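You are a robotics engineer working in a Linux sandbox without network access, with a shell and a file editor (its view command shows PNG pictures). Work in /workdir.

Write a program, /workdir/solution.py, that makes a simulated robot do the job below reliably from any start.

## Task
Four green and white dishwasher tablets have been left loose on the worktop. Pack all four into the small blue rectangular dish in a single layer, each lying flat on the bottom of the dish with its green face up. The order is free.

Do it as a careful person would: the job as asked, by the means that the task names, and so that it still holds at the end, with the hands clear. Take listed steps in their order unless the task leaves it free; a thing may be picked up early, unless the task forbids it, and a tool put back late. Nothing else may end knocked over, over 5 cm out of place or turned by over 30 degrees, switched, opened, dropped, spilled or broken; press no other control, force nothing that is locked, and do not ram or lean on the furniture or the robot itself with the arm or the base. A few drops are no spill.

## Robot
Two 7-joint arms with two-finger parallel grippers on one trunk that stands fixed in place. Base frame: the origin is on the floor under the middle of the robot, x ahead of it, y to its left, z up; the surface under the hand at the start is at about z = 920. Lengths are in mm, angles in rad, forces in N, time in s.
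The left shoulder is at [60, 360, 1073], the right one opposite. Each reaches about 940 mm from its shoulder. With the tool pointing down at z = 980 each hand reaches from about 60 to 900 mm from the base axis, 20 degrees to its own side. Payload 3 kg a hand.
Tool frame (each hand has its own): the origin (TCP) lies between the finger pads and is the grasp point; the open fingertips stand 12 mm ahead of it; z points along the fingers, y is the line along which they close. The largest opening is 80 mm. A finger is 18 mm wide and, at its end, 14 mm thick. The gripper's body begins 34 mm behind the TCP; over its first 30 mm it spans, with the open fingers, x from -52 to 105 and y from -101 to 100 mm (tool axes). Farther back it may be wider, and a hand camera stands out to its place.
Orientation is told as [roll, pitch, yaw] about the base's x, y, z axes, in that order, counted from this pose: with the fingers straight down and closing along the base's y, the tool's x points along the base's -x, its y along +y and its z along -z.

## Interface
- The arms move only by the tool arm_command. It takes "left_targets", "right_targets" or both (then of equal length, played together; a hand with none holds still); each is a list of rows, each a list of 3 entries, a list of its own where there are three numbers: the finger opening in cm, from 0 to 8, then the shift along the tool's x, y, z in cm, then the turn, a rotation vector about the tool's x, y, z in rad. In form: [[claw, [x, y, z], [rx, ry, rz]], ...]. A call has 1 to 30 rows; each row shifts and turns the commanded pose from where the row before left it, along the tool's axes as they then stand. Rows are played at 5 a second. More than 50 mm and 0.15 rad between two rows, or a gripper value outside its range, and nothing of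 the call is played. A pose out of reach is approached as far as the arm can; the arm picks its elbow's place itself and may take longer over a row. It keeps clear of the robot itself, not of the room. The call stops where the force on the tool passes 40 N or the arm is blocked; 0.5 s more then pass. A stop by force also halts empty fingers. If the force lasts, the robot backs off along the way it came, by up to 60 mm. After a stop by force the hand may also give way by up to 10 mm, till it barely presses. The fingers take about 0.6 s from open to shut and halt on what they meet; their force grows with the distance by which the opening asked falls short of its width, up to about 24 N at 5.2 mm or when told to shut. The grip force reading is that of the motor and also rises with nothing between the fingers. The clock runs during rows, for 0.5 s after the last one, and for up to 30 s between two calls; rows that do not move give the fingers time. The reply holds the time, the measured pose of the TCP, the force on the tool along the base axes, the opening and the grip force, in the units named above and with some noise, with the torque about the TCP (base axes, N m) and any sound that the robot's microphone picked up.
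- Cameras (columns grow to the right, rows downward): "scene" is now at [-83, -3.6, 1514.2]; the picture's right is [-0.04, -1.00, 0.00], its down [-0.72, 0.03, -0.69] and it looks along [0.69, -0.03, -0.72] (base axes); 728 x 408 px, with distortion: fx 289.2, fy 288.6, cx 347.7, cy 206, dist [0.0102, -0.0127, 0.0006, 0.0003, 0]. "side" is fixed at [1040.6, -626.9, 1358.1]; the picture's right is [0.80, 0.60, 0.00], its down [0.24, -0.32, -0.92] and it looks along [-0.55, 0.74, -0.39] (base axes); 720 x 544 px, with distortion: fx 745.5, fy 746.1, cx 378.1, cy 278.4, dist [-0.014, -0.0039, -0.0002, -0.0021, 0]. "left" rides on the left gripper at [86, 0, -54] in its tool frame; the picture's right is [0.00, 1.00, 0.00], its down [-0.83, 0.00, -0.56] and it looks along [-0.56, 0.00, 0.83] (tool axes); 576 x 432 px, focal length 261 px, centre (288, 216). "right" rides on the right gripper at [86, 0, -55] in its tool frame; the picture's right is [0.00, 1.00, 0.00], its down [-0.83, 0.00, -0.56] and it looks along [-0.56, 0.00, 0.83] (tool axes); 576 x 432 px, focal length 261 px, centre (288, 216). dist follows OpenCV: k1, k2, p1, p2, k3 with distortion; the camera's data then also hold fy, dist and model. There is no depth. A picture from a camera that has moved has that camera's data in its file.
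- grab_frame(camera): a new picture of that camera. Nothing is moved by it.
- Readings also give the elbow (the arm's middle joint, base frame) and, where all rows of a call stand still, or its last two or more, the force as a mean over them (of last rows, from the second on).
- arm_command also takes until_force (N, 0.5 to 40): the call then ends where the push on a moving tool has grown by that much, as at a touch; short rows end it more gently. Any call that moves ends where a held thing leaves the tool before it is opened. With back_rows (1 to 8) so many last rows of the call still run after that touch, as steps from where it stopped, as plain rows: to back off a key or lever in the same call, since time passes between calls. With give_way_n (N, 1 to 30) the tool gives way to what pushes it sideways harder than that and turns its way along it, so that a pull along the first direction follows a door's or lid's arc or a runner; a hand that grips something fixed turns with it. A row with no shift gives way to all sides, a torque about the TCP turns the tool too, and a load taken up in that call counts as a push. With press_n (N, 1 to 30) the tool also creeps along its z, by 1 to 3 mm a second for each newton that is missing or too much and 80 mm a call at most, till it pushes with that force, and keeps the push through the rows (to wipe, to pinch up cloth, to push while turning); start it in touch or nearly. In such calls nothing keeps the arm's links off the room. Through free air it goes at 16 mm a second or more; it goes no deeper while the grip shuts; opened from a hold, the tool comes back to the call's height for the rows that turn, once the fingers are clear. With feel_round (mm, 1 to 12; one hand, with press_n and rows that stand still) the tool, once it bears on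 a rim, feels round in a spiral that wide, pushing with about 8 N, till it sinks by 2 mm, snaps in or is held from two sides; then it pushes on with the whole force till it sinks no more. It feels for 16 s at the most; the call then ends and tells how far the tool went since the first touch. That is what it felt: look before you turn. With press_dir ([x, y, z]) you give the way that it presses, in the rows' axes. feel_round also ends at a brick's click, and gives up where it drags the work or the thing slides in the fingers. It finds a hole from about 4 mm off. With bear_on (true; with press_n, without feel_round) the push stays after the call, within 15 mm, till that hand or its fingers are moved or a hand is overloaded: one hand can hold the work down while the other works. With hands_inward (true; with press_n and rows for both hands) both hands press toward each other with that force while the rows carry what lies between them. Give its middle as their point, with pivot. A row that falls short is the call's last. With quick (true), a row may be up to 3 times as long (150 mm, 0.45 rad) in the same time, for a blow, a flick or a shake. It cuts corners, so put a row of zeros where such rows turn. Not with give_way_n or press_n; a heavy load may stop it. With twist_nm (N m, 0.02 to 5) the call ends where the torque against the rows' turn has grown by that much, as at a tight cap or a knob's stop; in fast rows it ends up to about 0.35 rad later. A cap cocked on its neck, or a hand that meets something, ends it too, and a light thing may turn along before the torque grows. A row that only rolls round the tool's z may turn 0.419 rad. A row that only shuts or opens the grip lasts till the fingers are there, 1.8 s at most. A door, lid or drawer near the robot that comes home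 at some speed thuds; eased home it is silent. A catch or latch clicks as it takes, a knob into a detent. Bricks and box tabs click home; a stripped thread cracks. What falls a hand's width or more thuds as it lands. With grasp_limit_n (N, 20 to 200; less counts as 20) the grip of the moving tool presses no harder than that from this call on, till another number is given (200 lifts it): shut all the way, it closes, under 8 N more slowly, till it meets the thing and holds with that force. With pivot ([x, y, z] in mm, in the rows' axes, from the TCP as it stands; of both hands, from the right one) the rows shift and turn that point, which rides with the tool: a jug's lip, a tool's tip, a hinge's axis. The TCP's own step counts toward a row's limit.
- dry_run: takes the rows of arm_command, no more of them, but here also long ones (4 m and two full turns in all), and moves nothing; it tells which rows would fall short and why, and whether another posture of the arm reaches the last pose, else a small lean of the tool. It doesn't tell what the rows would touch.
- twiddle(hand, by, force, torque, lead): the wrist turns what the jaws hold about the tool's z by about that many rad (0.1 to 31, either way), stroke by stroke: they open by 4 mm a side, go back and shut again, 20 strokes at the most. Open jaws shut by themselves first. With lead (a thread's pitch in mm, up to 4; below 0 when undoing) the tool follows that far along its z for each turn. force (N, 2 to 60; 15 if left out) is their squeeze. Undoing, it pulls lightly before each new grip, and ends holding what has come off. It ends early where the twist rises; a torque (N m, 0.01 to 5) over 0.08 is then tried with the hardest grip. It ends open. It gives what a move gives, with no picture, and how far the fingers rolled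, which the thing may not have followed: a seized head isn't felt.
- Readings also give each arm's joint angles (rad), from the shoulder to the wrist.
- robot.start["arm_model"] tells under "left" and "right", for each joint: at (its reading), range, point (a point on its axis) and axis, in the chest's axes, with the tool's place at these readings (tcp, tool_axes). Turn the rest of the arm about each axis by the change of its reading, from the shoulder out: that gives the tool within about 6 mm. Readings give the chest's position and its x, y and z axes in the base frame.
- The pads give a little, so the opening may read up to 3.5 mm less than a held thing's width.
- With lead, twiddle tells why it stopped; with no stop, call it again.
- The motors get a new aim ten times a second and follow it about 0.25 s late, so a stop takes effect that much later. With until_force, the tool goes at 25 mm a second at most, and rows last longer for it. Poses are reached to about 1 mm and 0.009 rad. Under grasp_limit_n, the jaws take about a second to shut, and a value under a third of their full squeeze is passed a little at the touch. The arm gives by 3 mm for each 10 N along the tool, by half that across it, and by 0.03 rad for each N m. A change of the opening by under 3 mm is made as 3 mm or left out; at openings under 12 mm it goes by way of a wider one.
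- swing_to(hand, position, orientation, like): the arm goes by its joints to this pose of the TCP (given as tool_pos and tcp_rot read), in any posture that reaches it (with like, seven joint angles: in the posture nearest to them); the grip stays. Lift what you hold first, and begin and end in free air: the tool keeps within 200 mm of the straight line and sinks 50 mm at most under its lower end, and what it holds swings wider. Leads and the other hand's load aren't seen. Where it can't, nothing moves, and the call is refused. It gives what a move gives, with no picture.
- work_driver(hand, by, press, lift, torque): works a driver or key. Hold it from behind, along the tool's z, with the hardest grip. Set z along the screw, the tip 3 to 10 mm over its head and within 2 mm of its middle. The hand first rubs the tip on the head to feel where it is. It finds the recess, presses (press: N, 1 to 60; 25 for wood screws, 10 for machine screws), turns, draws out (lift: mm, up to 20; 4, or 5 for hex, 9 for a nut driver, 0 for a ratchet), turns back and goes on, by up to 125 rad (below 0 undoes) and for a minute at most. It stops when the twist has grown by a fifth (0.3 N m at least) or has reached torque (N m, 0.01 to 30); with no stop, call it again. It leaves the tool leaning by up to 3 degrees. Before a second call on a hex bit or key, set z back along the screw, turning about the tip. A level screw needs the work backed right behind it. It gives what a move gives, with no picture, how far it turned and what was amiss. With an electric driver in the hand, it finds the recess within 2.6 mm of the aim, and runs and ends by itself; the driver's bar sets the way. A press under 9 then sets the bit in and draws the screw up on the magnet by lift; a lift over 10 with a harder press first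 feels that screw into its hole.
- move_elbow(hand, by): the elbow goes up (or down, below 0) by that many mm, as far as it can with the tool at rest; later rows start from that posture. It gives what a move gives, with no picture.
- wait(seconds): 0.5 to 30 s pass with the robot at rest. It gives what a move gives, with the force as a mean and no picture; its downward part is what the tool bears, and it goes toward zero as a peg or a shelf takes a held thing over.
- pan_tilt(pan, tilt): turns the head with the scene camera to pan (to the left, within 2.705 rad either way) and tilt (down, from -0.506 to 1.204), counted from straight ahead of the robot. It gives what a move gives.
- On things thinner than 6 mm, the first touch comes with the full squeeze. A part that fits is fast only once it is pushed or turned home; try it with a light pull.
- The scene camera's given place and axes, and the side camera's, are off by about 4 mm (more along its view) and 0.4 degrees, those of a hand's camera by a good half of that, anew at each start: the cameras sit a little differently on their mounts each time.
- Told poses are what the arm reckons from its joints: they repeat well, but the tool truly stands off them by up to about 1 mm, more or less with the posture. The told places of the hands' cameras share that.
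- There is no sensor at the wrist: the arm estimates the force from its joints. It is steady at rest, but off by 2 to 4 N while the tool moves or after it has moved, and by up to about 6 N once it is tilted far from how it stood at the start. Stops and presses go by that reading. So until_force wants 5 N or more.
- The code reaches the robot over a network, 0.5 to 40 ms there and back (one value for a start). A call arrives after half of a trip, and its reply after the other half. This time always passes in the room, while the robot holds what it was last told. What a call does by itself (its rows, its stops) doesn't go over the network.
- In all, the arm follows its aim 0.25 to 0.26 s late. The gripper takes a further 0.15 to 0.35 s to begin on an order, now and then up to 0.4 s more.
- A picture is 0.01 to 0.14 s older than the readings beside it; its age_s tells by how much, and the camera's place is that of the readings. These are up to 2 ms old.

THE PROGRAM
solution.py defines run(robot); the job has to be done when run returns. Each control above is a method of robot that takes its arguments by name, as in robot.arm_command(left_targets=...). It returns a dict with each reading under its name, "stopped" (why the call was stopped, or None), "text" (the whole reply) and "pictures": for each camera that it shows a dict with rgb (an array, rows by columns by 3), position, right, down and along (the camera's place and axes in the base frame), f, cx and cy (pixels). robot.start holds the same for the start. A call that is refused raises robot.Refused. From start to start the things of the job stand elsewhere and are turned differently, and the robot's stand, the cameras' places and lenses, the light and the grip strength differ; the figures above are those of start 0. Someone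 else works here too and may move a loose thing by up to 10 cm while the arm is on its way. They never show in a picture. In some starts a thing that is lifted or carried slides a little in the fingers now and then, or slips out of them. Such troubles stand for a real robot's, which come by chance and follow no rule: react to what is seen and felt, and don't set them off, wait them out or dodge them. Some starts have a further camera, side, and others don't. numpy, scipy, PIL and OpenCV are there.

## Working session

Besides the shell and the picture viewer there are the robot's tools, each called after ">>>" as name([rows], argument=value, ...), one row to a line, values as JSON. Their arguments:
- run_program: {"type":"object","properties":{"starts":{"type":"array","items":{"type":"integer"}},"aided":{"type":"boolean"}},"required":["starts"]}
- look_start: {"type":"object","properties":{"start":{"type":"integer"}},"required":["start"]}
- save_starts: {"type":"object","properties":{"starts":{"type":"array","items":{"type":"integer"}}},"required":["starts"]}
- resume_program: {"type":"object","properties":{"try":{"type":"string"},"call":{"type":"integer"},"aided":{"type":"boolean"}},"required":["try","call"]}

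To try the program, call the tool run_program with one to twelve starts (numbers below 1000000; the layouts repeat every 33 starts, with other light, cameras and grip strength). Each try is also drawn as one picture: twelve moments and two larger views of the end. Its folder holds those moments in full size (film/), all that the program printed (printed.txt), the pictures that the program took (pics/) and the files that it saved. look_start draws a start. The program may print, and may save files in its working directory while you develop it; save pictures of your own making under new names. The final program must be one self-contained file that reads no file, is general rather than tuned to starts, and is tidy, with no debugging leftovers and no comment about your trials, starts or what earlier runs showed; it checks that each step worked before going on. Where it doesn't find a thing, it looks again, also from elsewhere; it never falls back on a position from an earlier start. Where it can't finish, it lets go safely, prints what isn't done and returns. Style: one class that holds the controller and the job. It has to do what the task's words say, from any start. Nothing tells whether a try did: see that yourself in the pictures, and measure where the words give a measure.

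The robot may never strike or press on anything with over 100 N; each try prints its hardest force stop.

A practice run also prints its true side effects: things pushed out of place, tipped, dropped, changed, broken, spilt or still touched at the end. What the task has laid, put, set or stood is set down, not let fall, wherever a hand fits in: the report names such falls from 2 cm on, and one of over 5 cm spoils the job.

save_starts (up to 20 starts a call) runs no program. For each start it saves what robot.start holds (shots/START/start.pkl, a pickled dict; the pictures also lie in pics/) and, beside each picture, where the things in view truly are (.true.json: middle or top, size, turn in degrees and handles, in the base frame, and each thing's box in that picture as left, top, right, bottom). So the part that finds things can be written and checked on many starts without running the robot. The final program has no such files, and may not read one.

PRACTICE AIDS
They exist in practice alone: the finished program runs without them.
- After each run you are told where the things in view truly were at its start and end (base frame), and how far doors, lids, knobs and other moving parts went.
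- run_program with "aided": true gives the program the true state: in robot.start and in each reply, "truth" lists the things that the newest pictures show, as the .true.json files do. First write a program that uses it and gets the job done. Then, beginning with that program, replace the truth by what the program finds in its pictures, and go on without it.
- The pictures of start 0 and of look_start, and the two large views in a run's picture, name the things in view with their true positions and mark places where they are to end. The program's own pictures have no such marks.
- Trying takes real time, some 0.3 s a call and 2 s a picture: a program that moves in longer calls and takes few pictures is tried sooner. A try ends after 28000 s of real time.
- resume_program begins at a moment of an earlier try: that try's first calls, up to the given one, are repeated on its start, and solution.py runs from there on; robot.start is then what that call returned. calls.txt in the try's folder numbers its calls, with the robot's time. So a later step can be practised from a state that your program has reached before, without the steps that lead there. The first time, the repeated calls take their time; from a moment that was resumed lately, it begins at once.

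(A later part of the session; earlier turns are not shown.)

View /tmp/a.png

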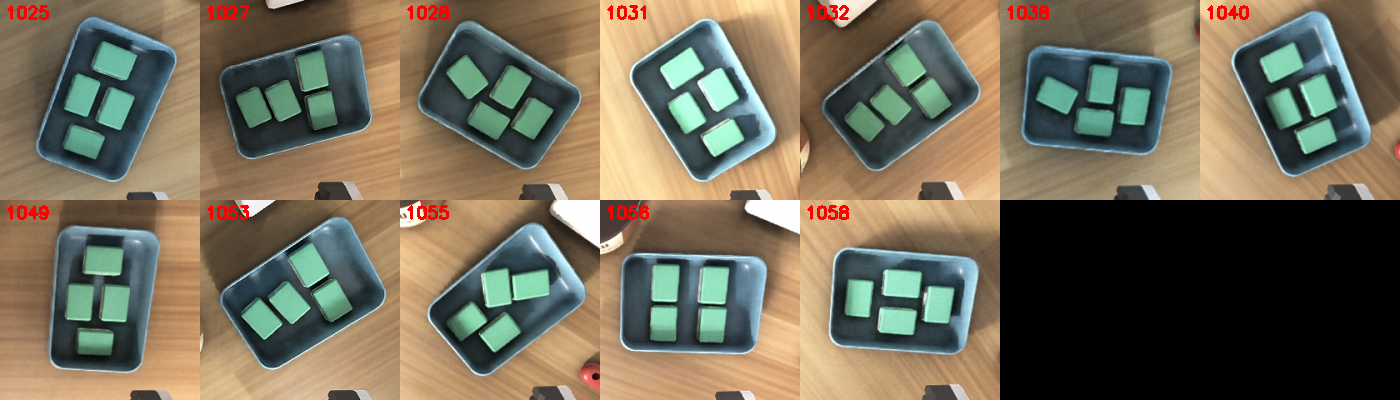

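```bash
cd /workdir && for d in runs/025_*; do echo "== $d"; cat $d/printed.txt | head -20; done; cat dev/pp.py; cat dev/seq.py
```

```text
== runs/025_start1025
All four tablets lie flat in the dish, green face up.
== runs/025_start1027
All four tablets lie flat in the dish, green face up.
== runs/025_start1028
All four tablets lie flat in the dish, green face up.
== runs/025_start1031
All four tablets lie flat in the dish, green face up.
== runs/025_start1032
All four tablets lie flat in the dish, green face up.
== runs/025_start1038
All four tablets lie flat in the dish, green face up.
== runs/025_start1040
All four tablets lie flat in the dish, green face up.
== runs/025_start1049
All four tablets lie flat in the dish, green face up.
== runs/025_start1053
All four tablets lie flat in the dish, green face up.
== runs/025_start1055
All four tablets lie flat in the dish, green face up.
== runs/025_start1056
All four tablets lie flat in the dish, green face up.
== runs/025_start1058
All four tablets lie flat in the dish, green face up.
import sys,glob,cv2,numpy as np
tiles=[]
for a in sys.argv[1:]:
    s,*ns=a.split(':'); d=glob.glob(f'/workdir/runs/0[12][089]_start{s}')[-1]
    fs=sorted(glob.glob(d+'/pics/*.png'))
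    for n in ns:
        base,_,off=n.partition('+')
        i=[k for k,f in enumerate(fs) if int(f.split('/')[-1][:3])==int(base)][0]+int(off or 0)
        im=cv2.resize(cv2.imread(fs[i]),(384,288),interpolation=cv2.INTER_AREA)
        cv2.putText(im,s+' '+fs[i].split('/')[-1][:-4],(5,18),0,0.55,(0,0,255),2); tiles.append(im)
while len(tiles)%4: tiles.append(np.zeros_like(tiles[0]))
cv2.imwrite('/tmp/a.png',np.vstack([np.hstack(tiles[i:i+4]) for i in range(0,len(tiles),4)]))
import sys,glob,json,os,cv2,numpy as np
for d in sorted(sum((glob.glob('/workdir/runs/'+a) for a in sys.argv[1:]),[])):
    calls=[l.split() for l in open(d+'/calls.txt')]
    js=[f for f in sorted(glob.glob(d+'/pics/*.json')) if not os.path.basename(f).startswith('000')]
    gaps=[];n=0
    for c in calls:
        if c[3]=='grab_frame': gaps.append(n);n=0
        else: n+=1
    out=[];run=0
    for k,(f,g) in enumerate(zip(js,gaps)):
        if k<6: continue
        z=json.load(open(f))['position'][2]
        if abs(z-1145)<4:
            if run==0: out.append(f'.{g}.')
            run+=1; continue
        if run: out.append(f'L{run}'); run=0
        im=cv2.imread(f[:-4]+'png').astype(int); p=im[312:340,278:298]
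        held=np.mean(((p[...,1]-p[...,2])>15)&(p[...,1]>p[...,0]))>0.5
        out.append(f'.{g}.'+('HELD' if held else 'hover')+os.path.basename(f)[:3].lstrip('0'))
    out.append(f'L{run}')
    print(d.split('start')[-1],''.join(out))
```

```bash
cd /workdir && sed -i 's#runs/0\[12\]\[089\]_start#runs/0[12][0589]_start#' dev/pp.py && ls runs/025_start1032/pics | grep png | tr '\n' ' '; echo; ls runs/025_start1055/pics | grep png | tr '\n' ' '; echo; ls runs/025_start1056/pics | grep png | tr '\n' ' '; echo; ls runs/025_start1053/pics | grep png | tr '\n' ' '; echo; ls runs/025_start1032; python3 dev/pp.py 1032:26:26+1:45:51:51+2:65:71:71+2:83:89:89+2:101:107:107+1:107+2; cp /tmp/a.png /tmp/b1032.png; python3 dev/pp.py 1056:27:27+2:45:51:51+2:65:72:72+2:84:90:90+1:90+2:103:109:109+1:109+2; cp /tmp/a.png /tmp/b1056.png; python3 dev/pp.py 1055:26:34:34+2:49:55:55+2:69:76:76+2:98:114:120:120+2:142:148:148+2; cp /tmp/a.png /tmp/b1055.png
```

```text
000_left.png 000_right.png 000_scene.png 000_side.png 003_right.png 006_right.png 008_right.png 012_left.png 015_left.png 017_left.png 020_left.png 022_left.png 026_left.png 030_left.png 032_left.png 034_left.png 037_left.png 039_left.png 041_left.png 045_left.png 051_left.png 059_left.png 061_left.png 065_right.png 071_right.png 079_right.png 081_right.png 083_right.png 089_right.png 096_right.png 098_right.png 101_right.png 107_right.png 113_right.png 116_right.png 
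000_left.png 000_right.png 000_scene.png 000_side.png 003_right.png 006_right.png 008_right.png 012_left.png 015_left.png 017_left.png 020_left.png 022_left.png 026_left.png 034_left.png 041_left.png 044_left.png 049_right.png 055_right.png 062_right.png 065_right.png 069_left.png 076_left.png 083_left.png 085_left.png 089_right.png 091_right.png 094_right.png 096_right.png 098_right.png 100_right.png 102_right.png 105_right.png 107_right.png 109_right.png 111_right.png 114_right.png 120_right.png 128_right.png 130_right.png 132_right.png 134_right.png 136_right.png 139_right.png 142_left.png 148_left.png 155_left.png 157_left.png 
000_left.png 000_right.png 000_scene.png 000_side.png 004_right.png 006_right.png 009_right.png 013_left.png 016_left.png 018_left.png 021_left.png 023_left.png 027_left.png 040_left.png 042_left.png 045_left.png 051_left.png 058_left.png 061_left.png 065_right.png 072_right.png 079_right.png 081_right.png 084_right.png 090_right.png 097_right.png 099_right.png 103_left.png 109_left.png 118_left.png 120_left.png 
000_left.png 000_right.png 000_scene.png 000_side.png 004_right.png 006_right.png 009_right.png 013_left.png 016_left.png 018_left.png 021_left.png 023_left.png 025_left.png 028_left.png 030_left.png 032_left.png 036_right.png 043_right.png 050_right.png 052_right.png 055_right.png 057_right.png 059_right.png 062_right.png 066_right.png 072_right.png 080_right.png 082_right.png 084_right.png 086_right.png 089_right.png 091_right.png 094_right.png 096_right.png 098_right.png 100_right.png 104_left.png 110_left.png 117_left.png 120_left.png 122_left.png 124_left.png 126_left.png 128_left.png 131_left.png 133_left.png 135_left.png 137_left.png 141_right.png 143_right.png 145_right.png 147_right.png 150_right.png 155_right.png 162_right.png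 164_right.png 
calls.txt
film
film.png
pics
printed.txt
solution.py
```

View /tmp/b1032.png

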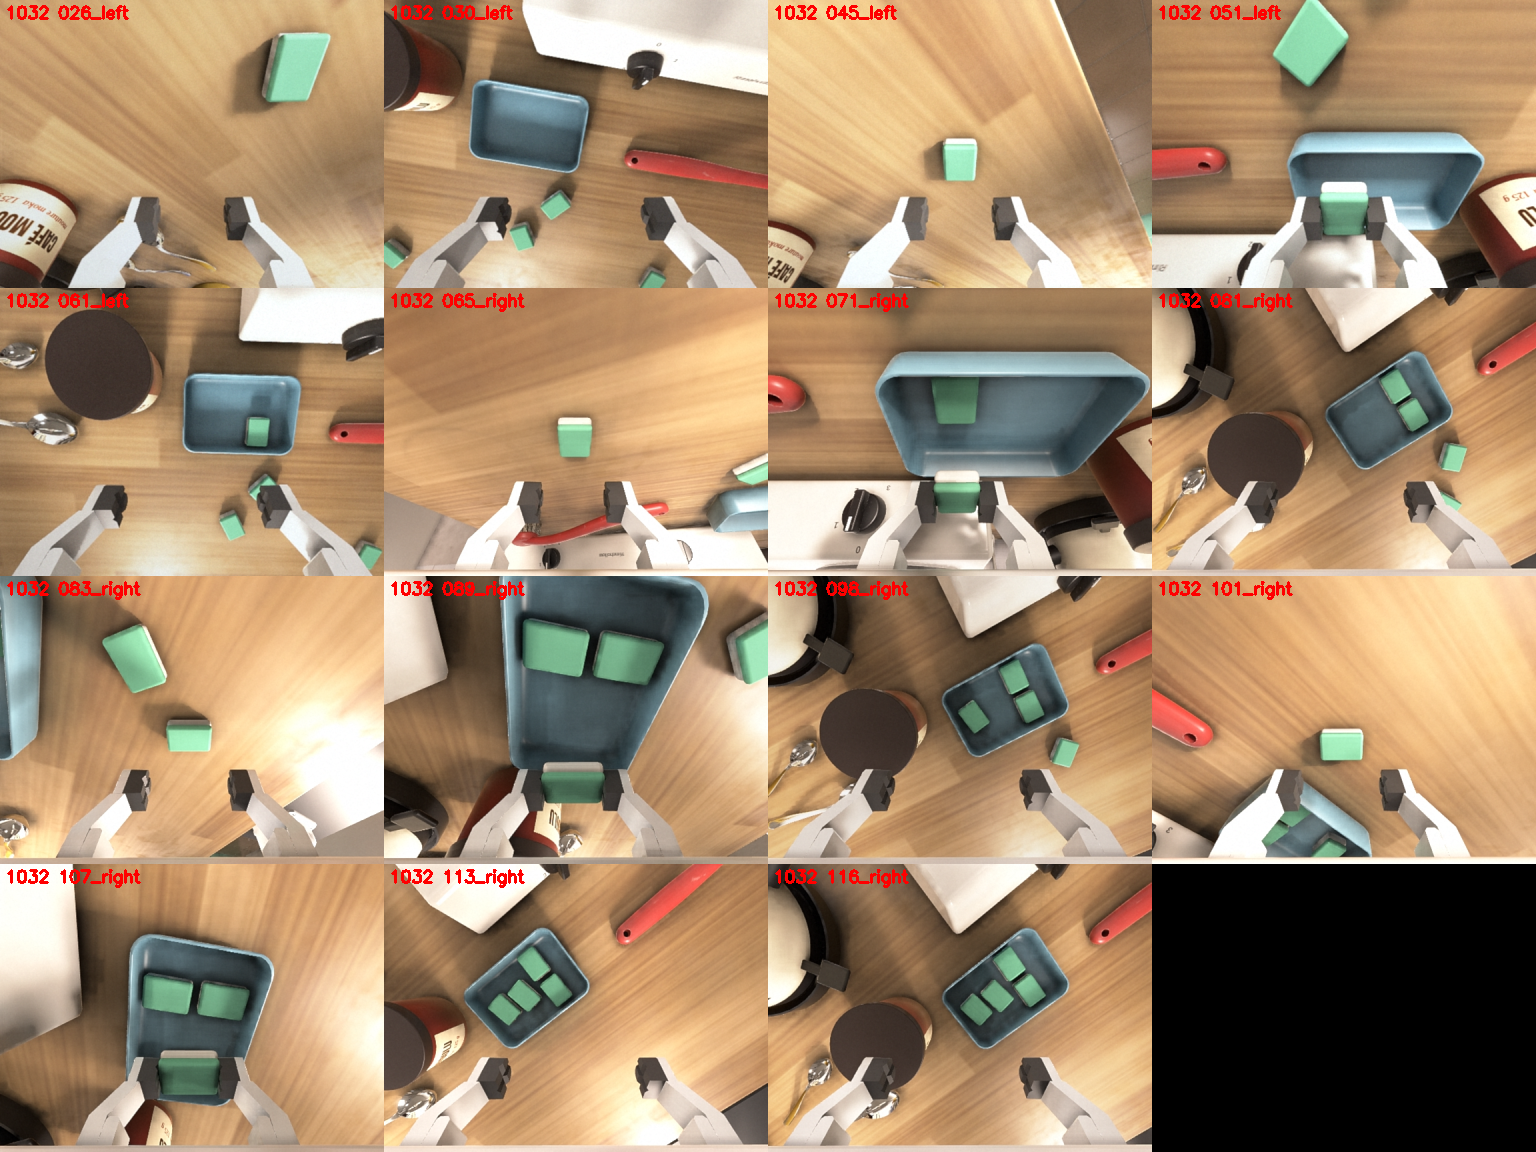

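View /tmp/b1056.png

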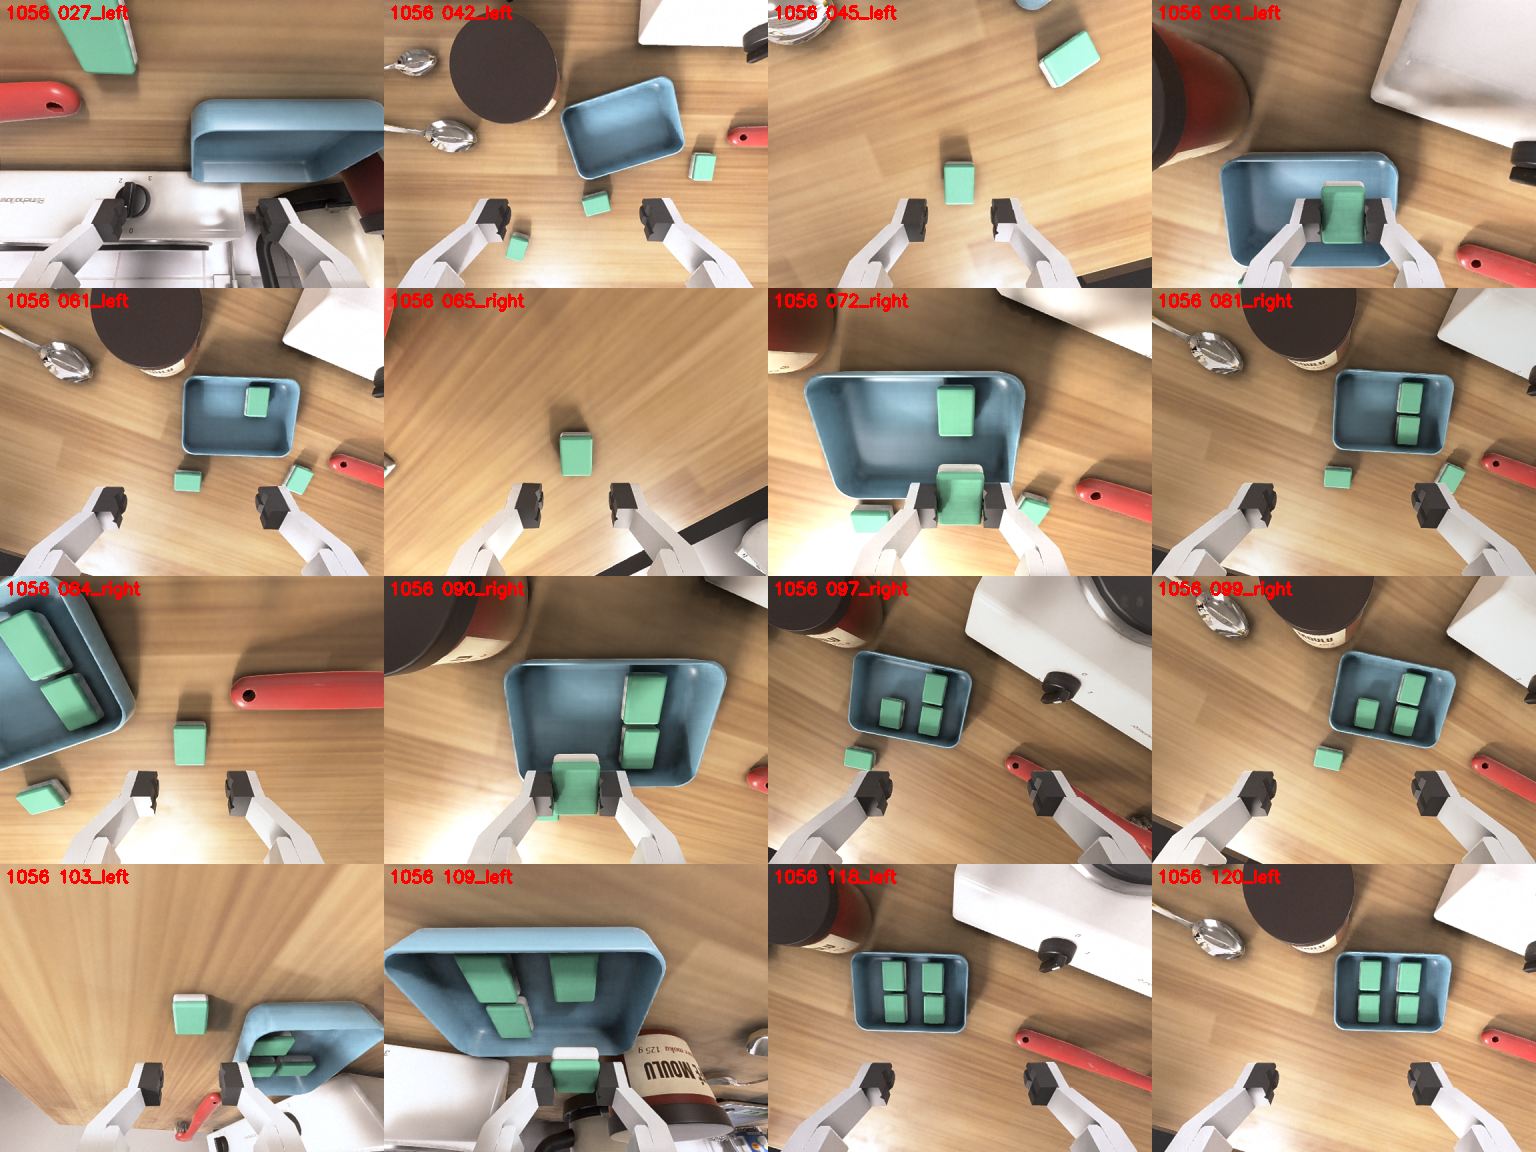

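View /tmp/b1055.png

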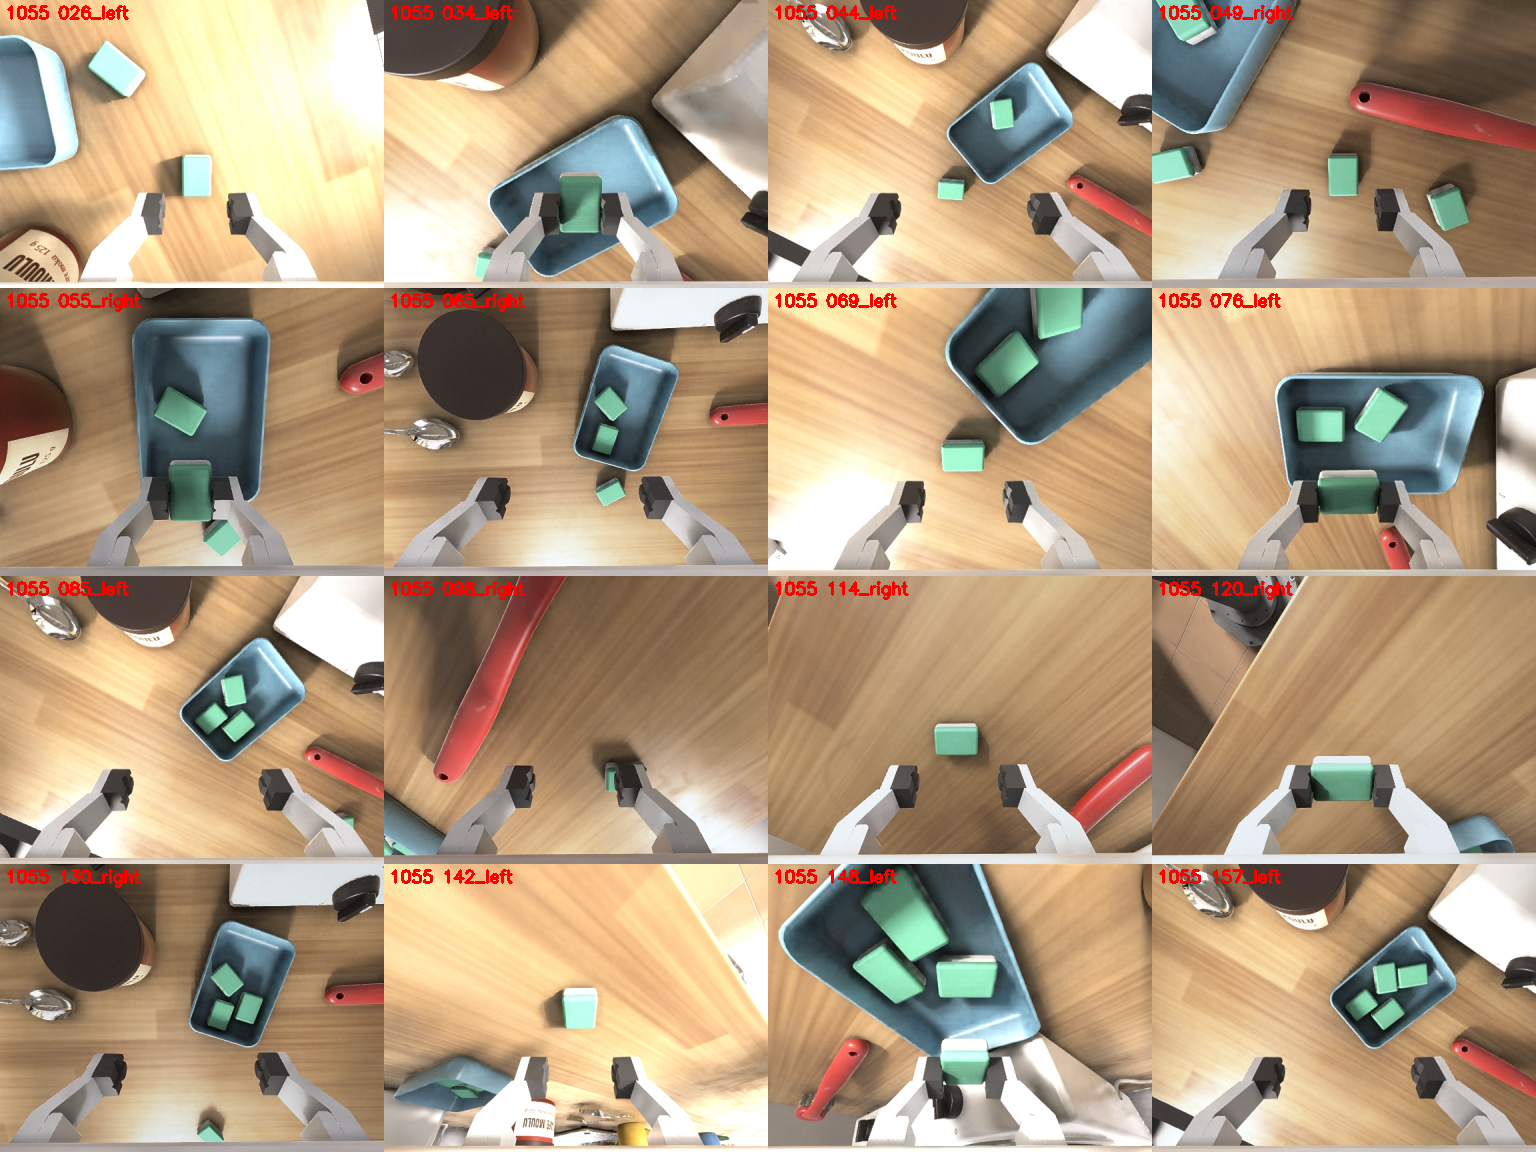

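```bash
cd /workdir && python3 dev/pp.py 1027:25:25+1:25+2:42 1028:44:44+1:44+2:60 1058:25:25+1:25+2:42 1040:87:93:95:95+2; cp /tmp/a.png /tmp/b1.png; python3 dev/pp.py 1053:21:23:36:43:52:66:72:82:104:110:120:137:147:150:155:164; cp /tmp/a.png /tmp/b2.png
```

```text
(no output)
```

View /tmp/b1.png

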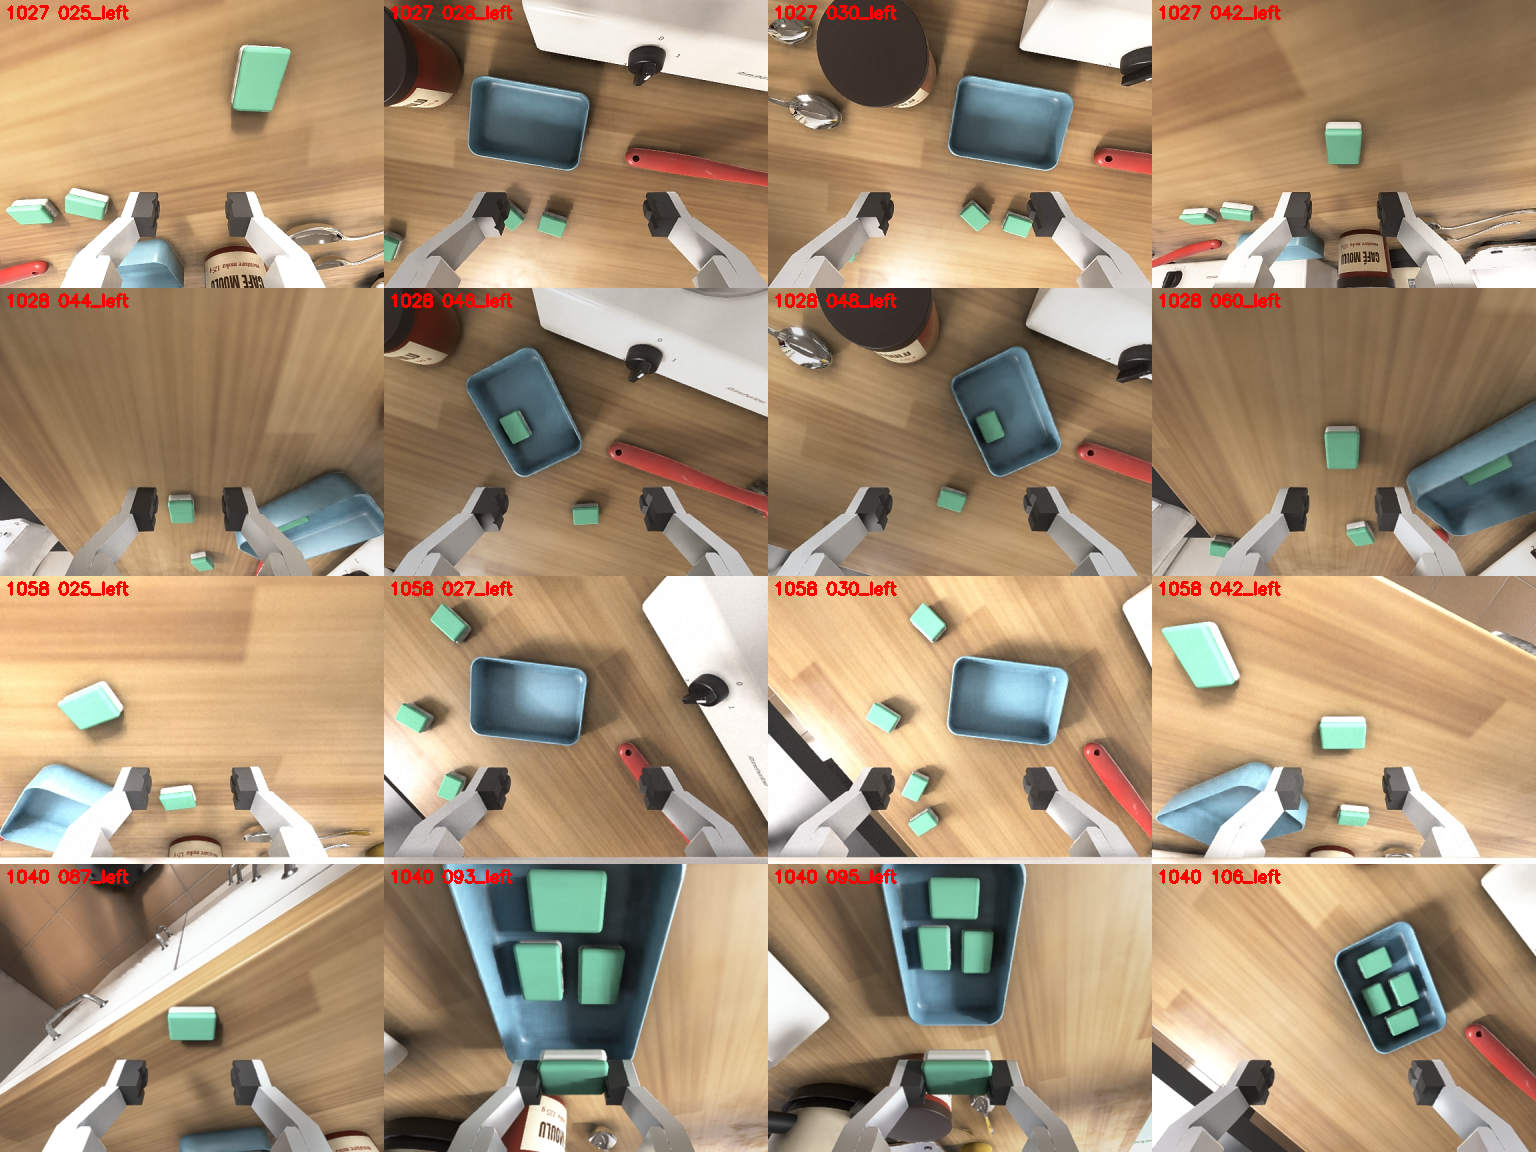

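View /tmp/b2.png

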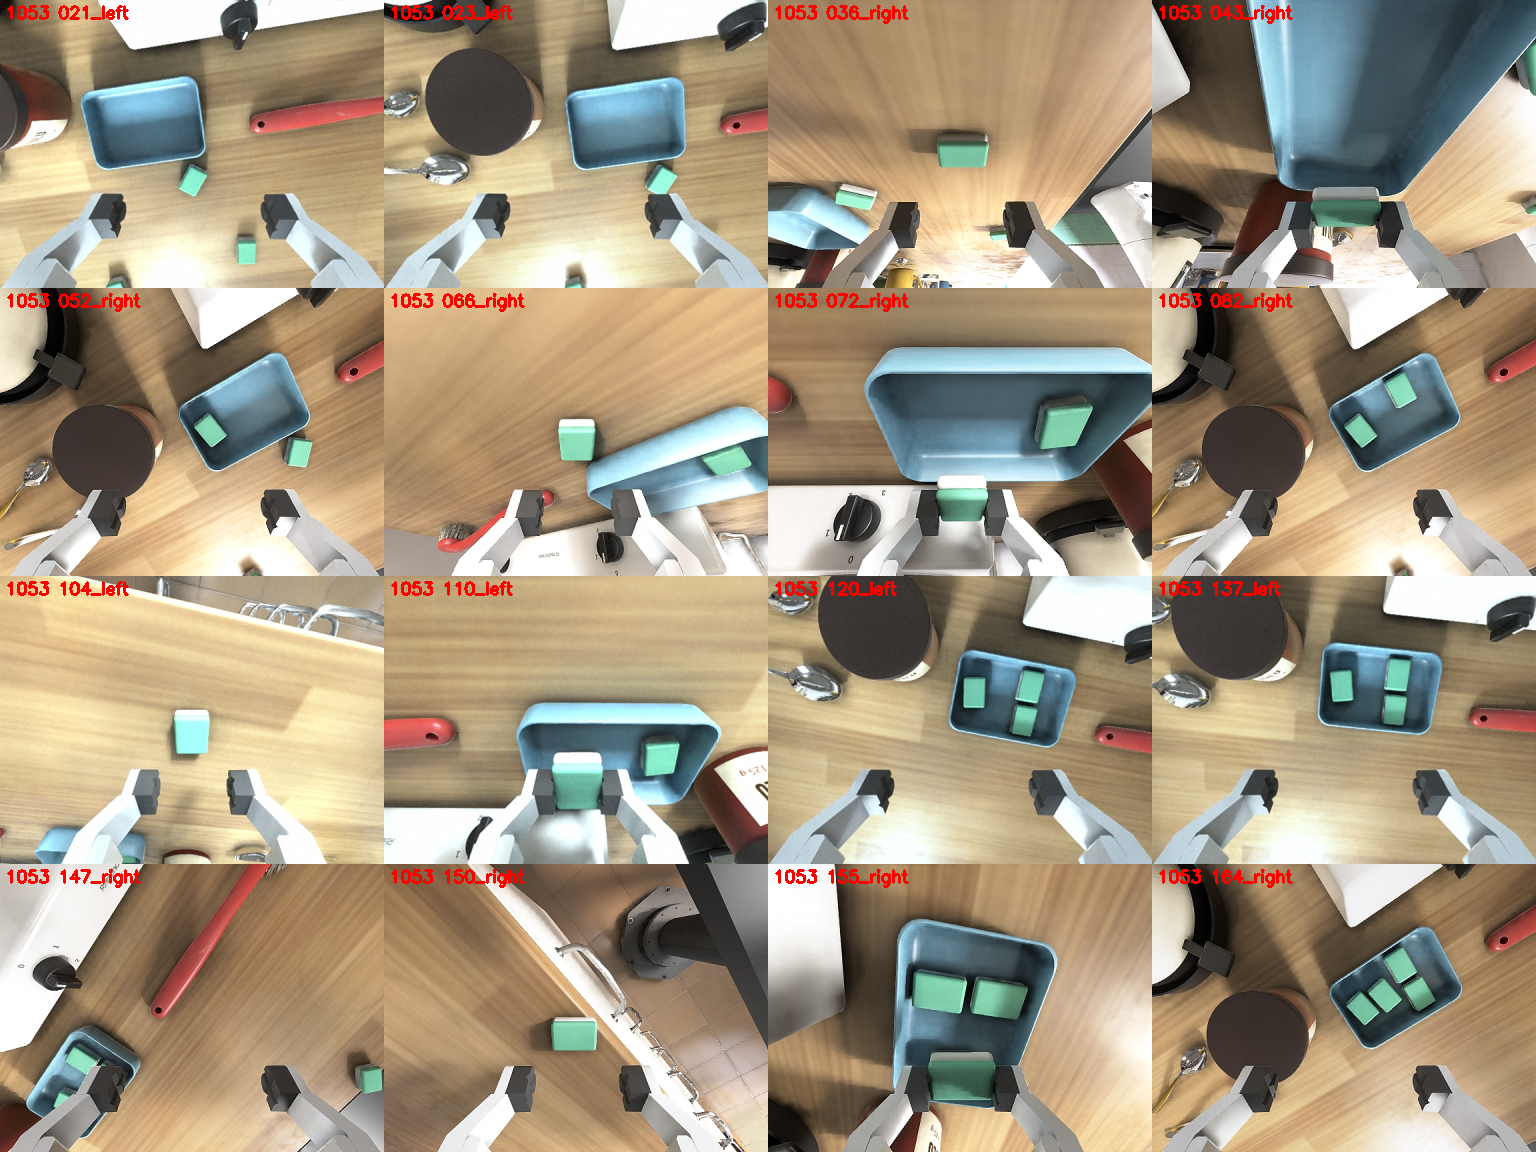

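```bash
cd /workdir && python3 -m py_compile solution.py && for d in runs/025_*; do cmp solution.py $d/solution.py || echo differs $d; done; grep -nE "open\(|pickle|imwrite|imread|truth|np\.load|np\.save|TODO|debug" solution.py; grep -nE "^(import|from|class|def) " solution.py; grep -n "print(" solution.py
```

```text
8:from itertools import product
9:from types import SimpleNamespace as Record
11:import cv2
12:import numpy as np
13:from scipy import ndimage
14:from scipy.optimize import least_squares
15:from scipy.spatial.transform import Rotation
53:def rotation(yaw, pitch=0.0):
59:def heading(yaw):
63:def to_world(place, points):
71:def lying(place, base, shape):
76:def to_local(place, points):
81:def half_turn(angle):
86:def place_gap(a, b, radius):
91:def ring(half_length, half_width, radius, z, count=5):
99:def ring_distance(points, half_length, half_width, radius):
106:def hull_distance(points, corners):
114:def box_edges(low, high, step=10.0):
122:def tablet_surface(step):
135:def footprint(place, half_length=LENGTH / 2, half_width=WIDTH / 2):
140:def box_gap(a, b):
151:def risk(margin, scale=1.5):
169:class TabletPacker:
1492:def run(robot):
135:def footprint(place, half_length=LENGTH / 2, half_width=WIDTH / 2):
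949:            if flat and all(box_gap(footprint(stray.place), footprint(other.place)) > -4 for other in self.tablets):
986:        packed = [footprint((*to_local(self.dish, tablet.place), tablet.place[2] - self.dish[2]))
1203:                box_gap(footprint(place, *DISH_OUTSIDE[:2]), footprint(tablet.place)) < 20 for place in way)]
1479:            print(f"A move was refused: {refusal}")
1485:            print("All four tablets lie flat in the dish, green face up.")
1487:            print("Not done: the dish was not found.")
1489:            print(f"Not done: only {len(self.packed())} of {COUNT} tablets were seen lying flat in the dish.")
```

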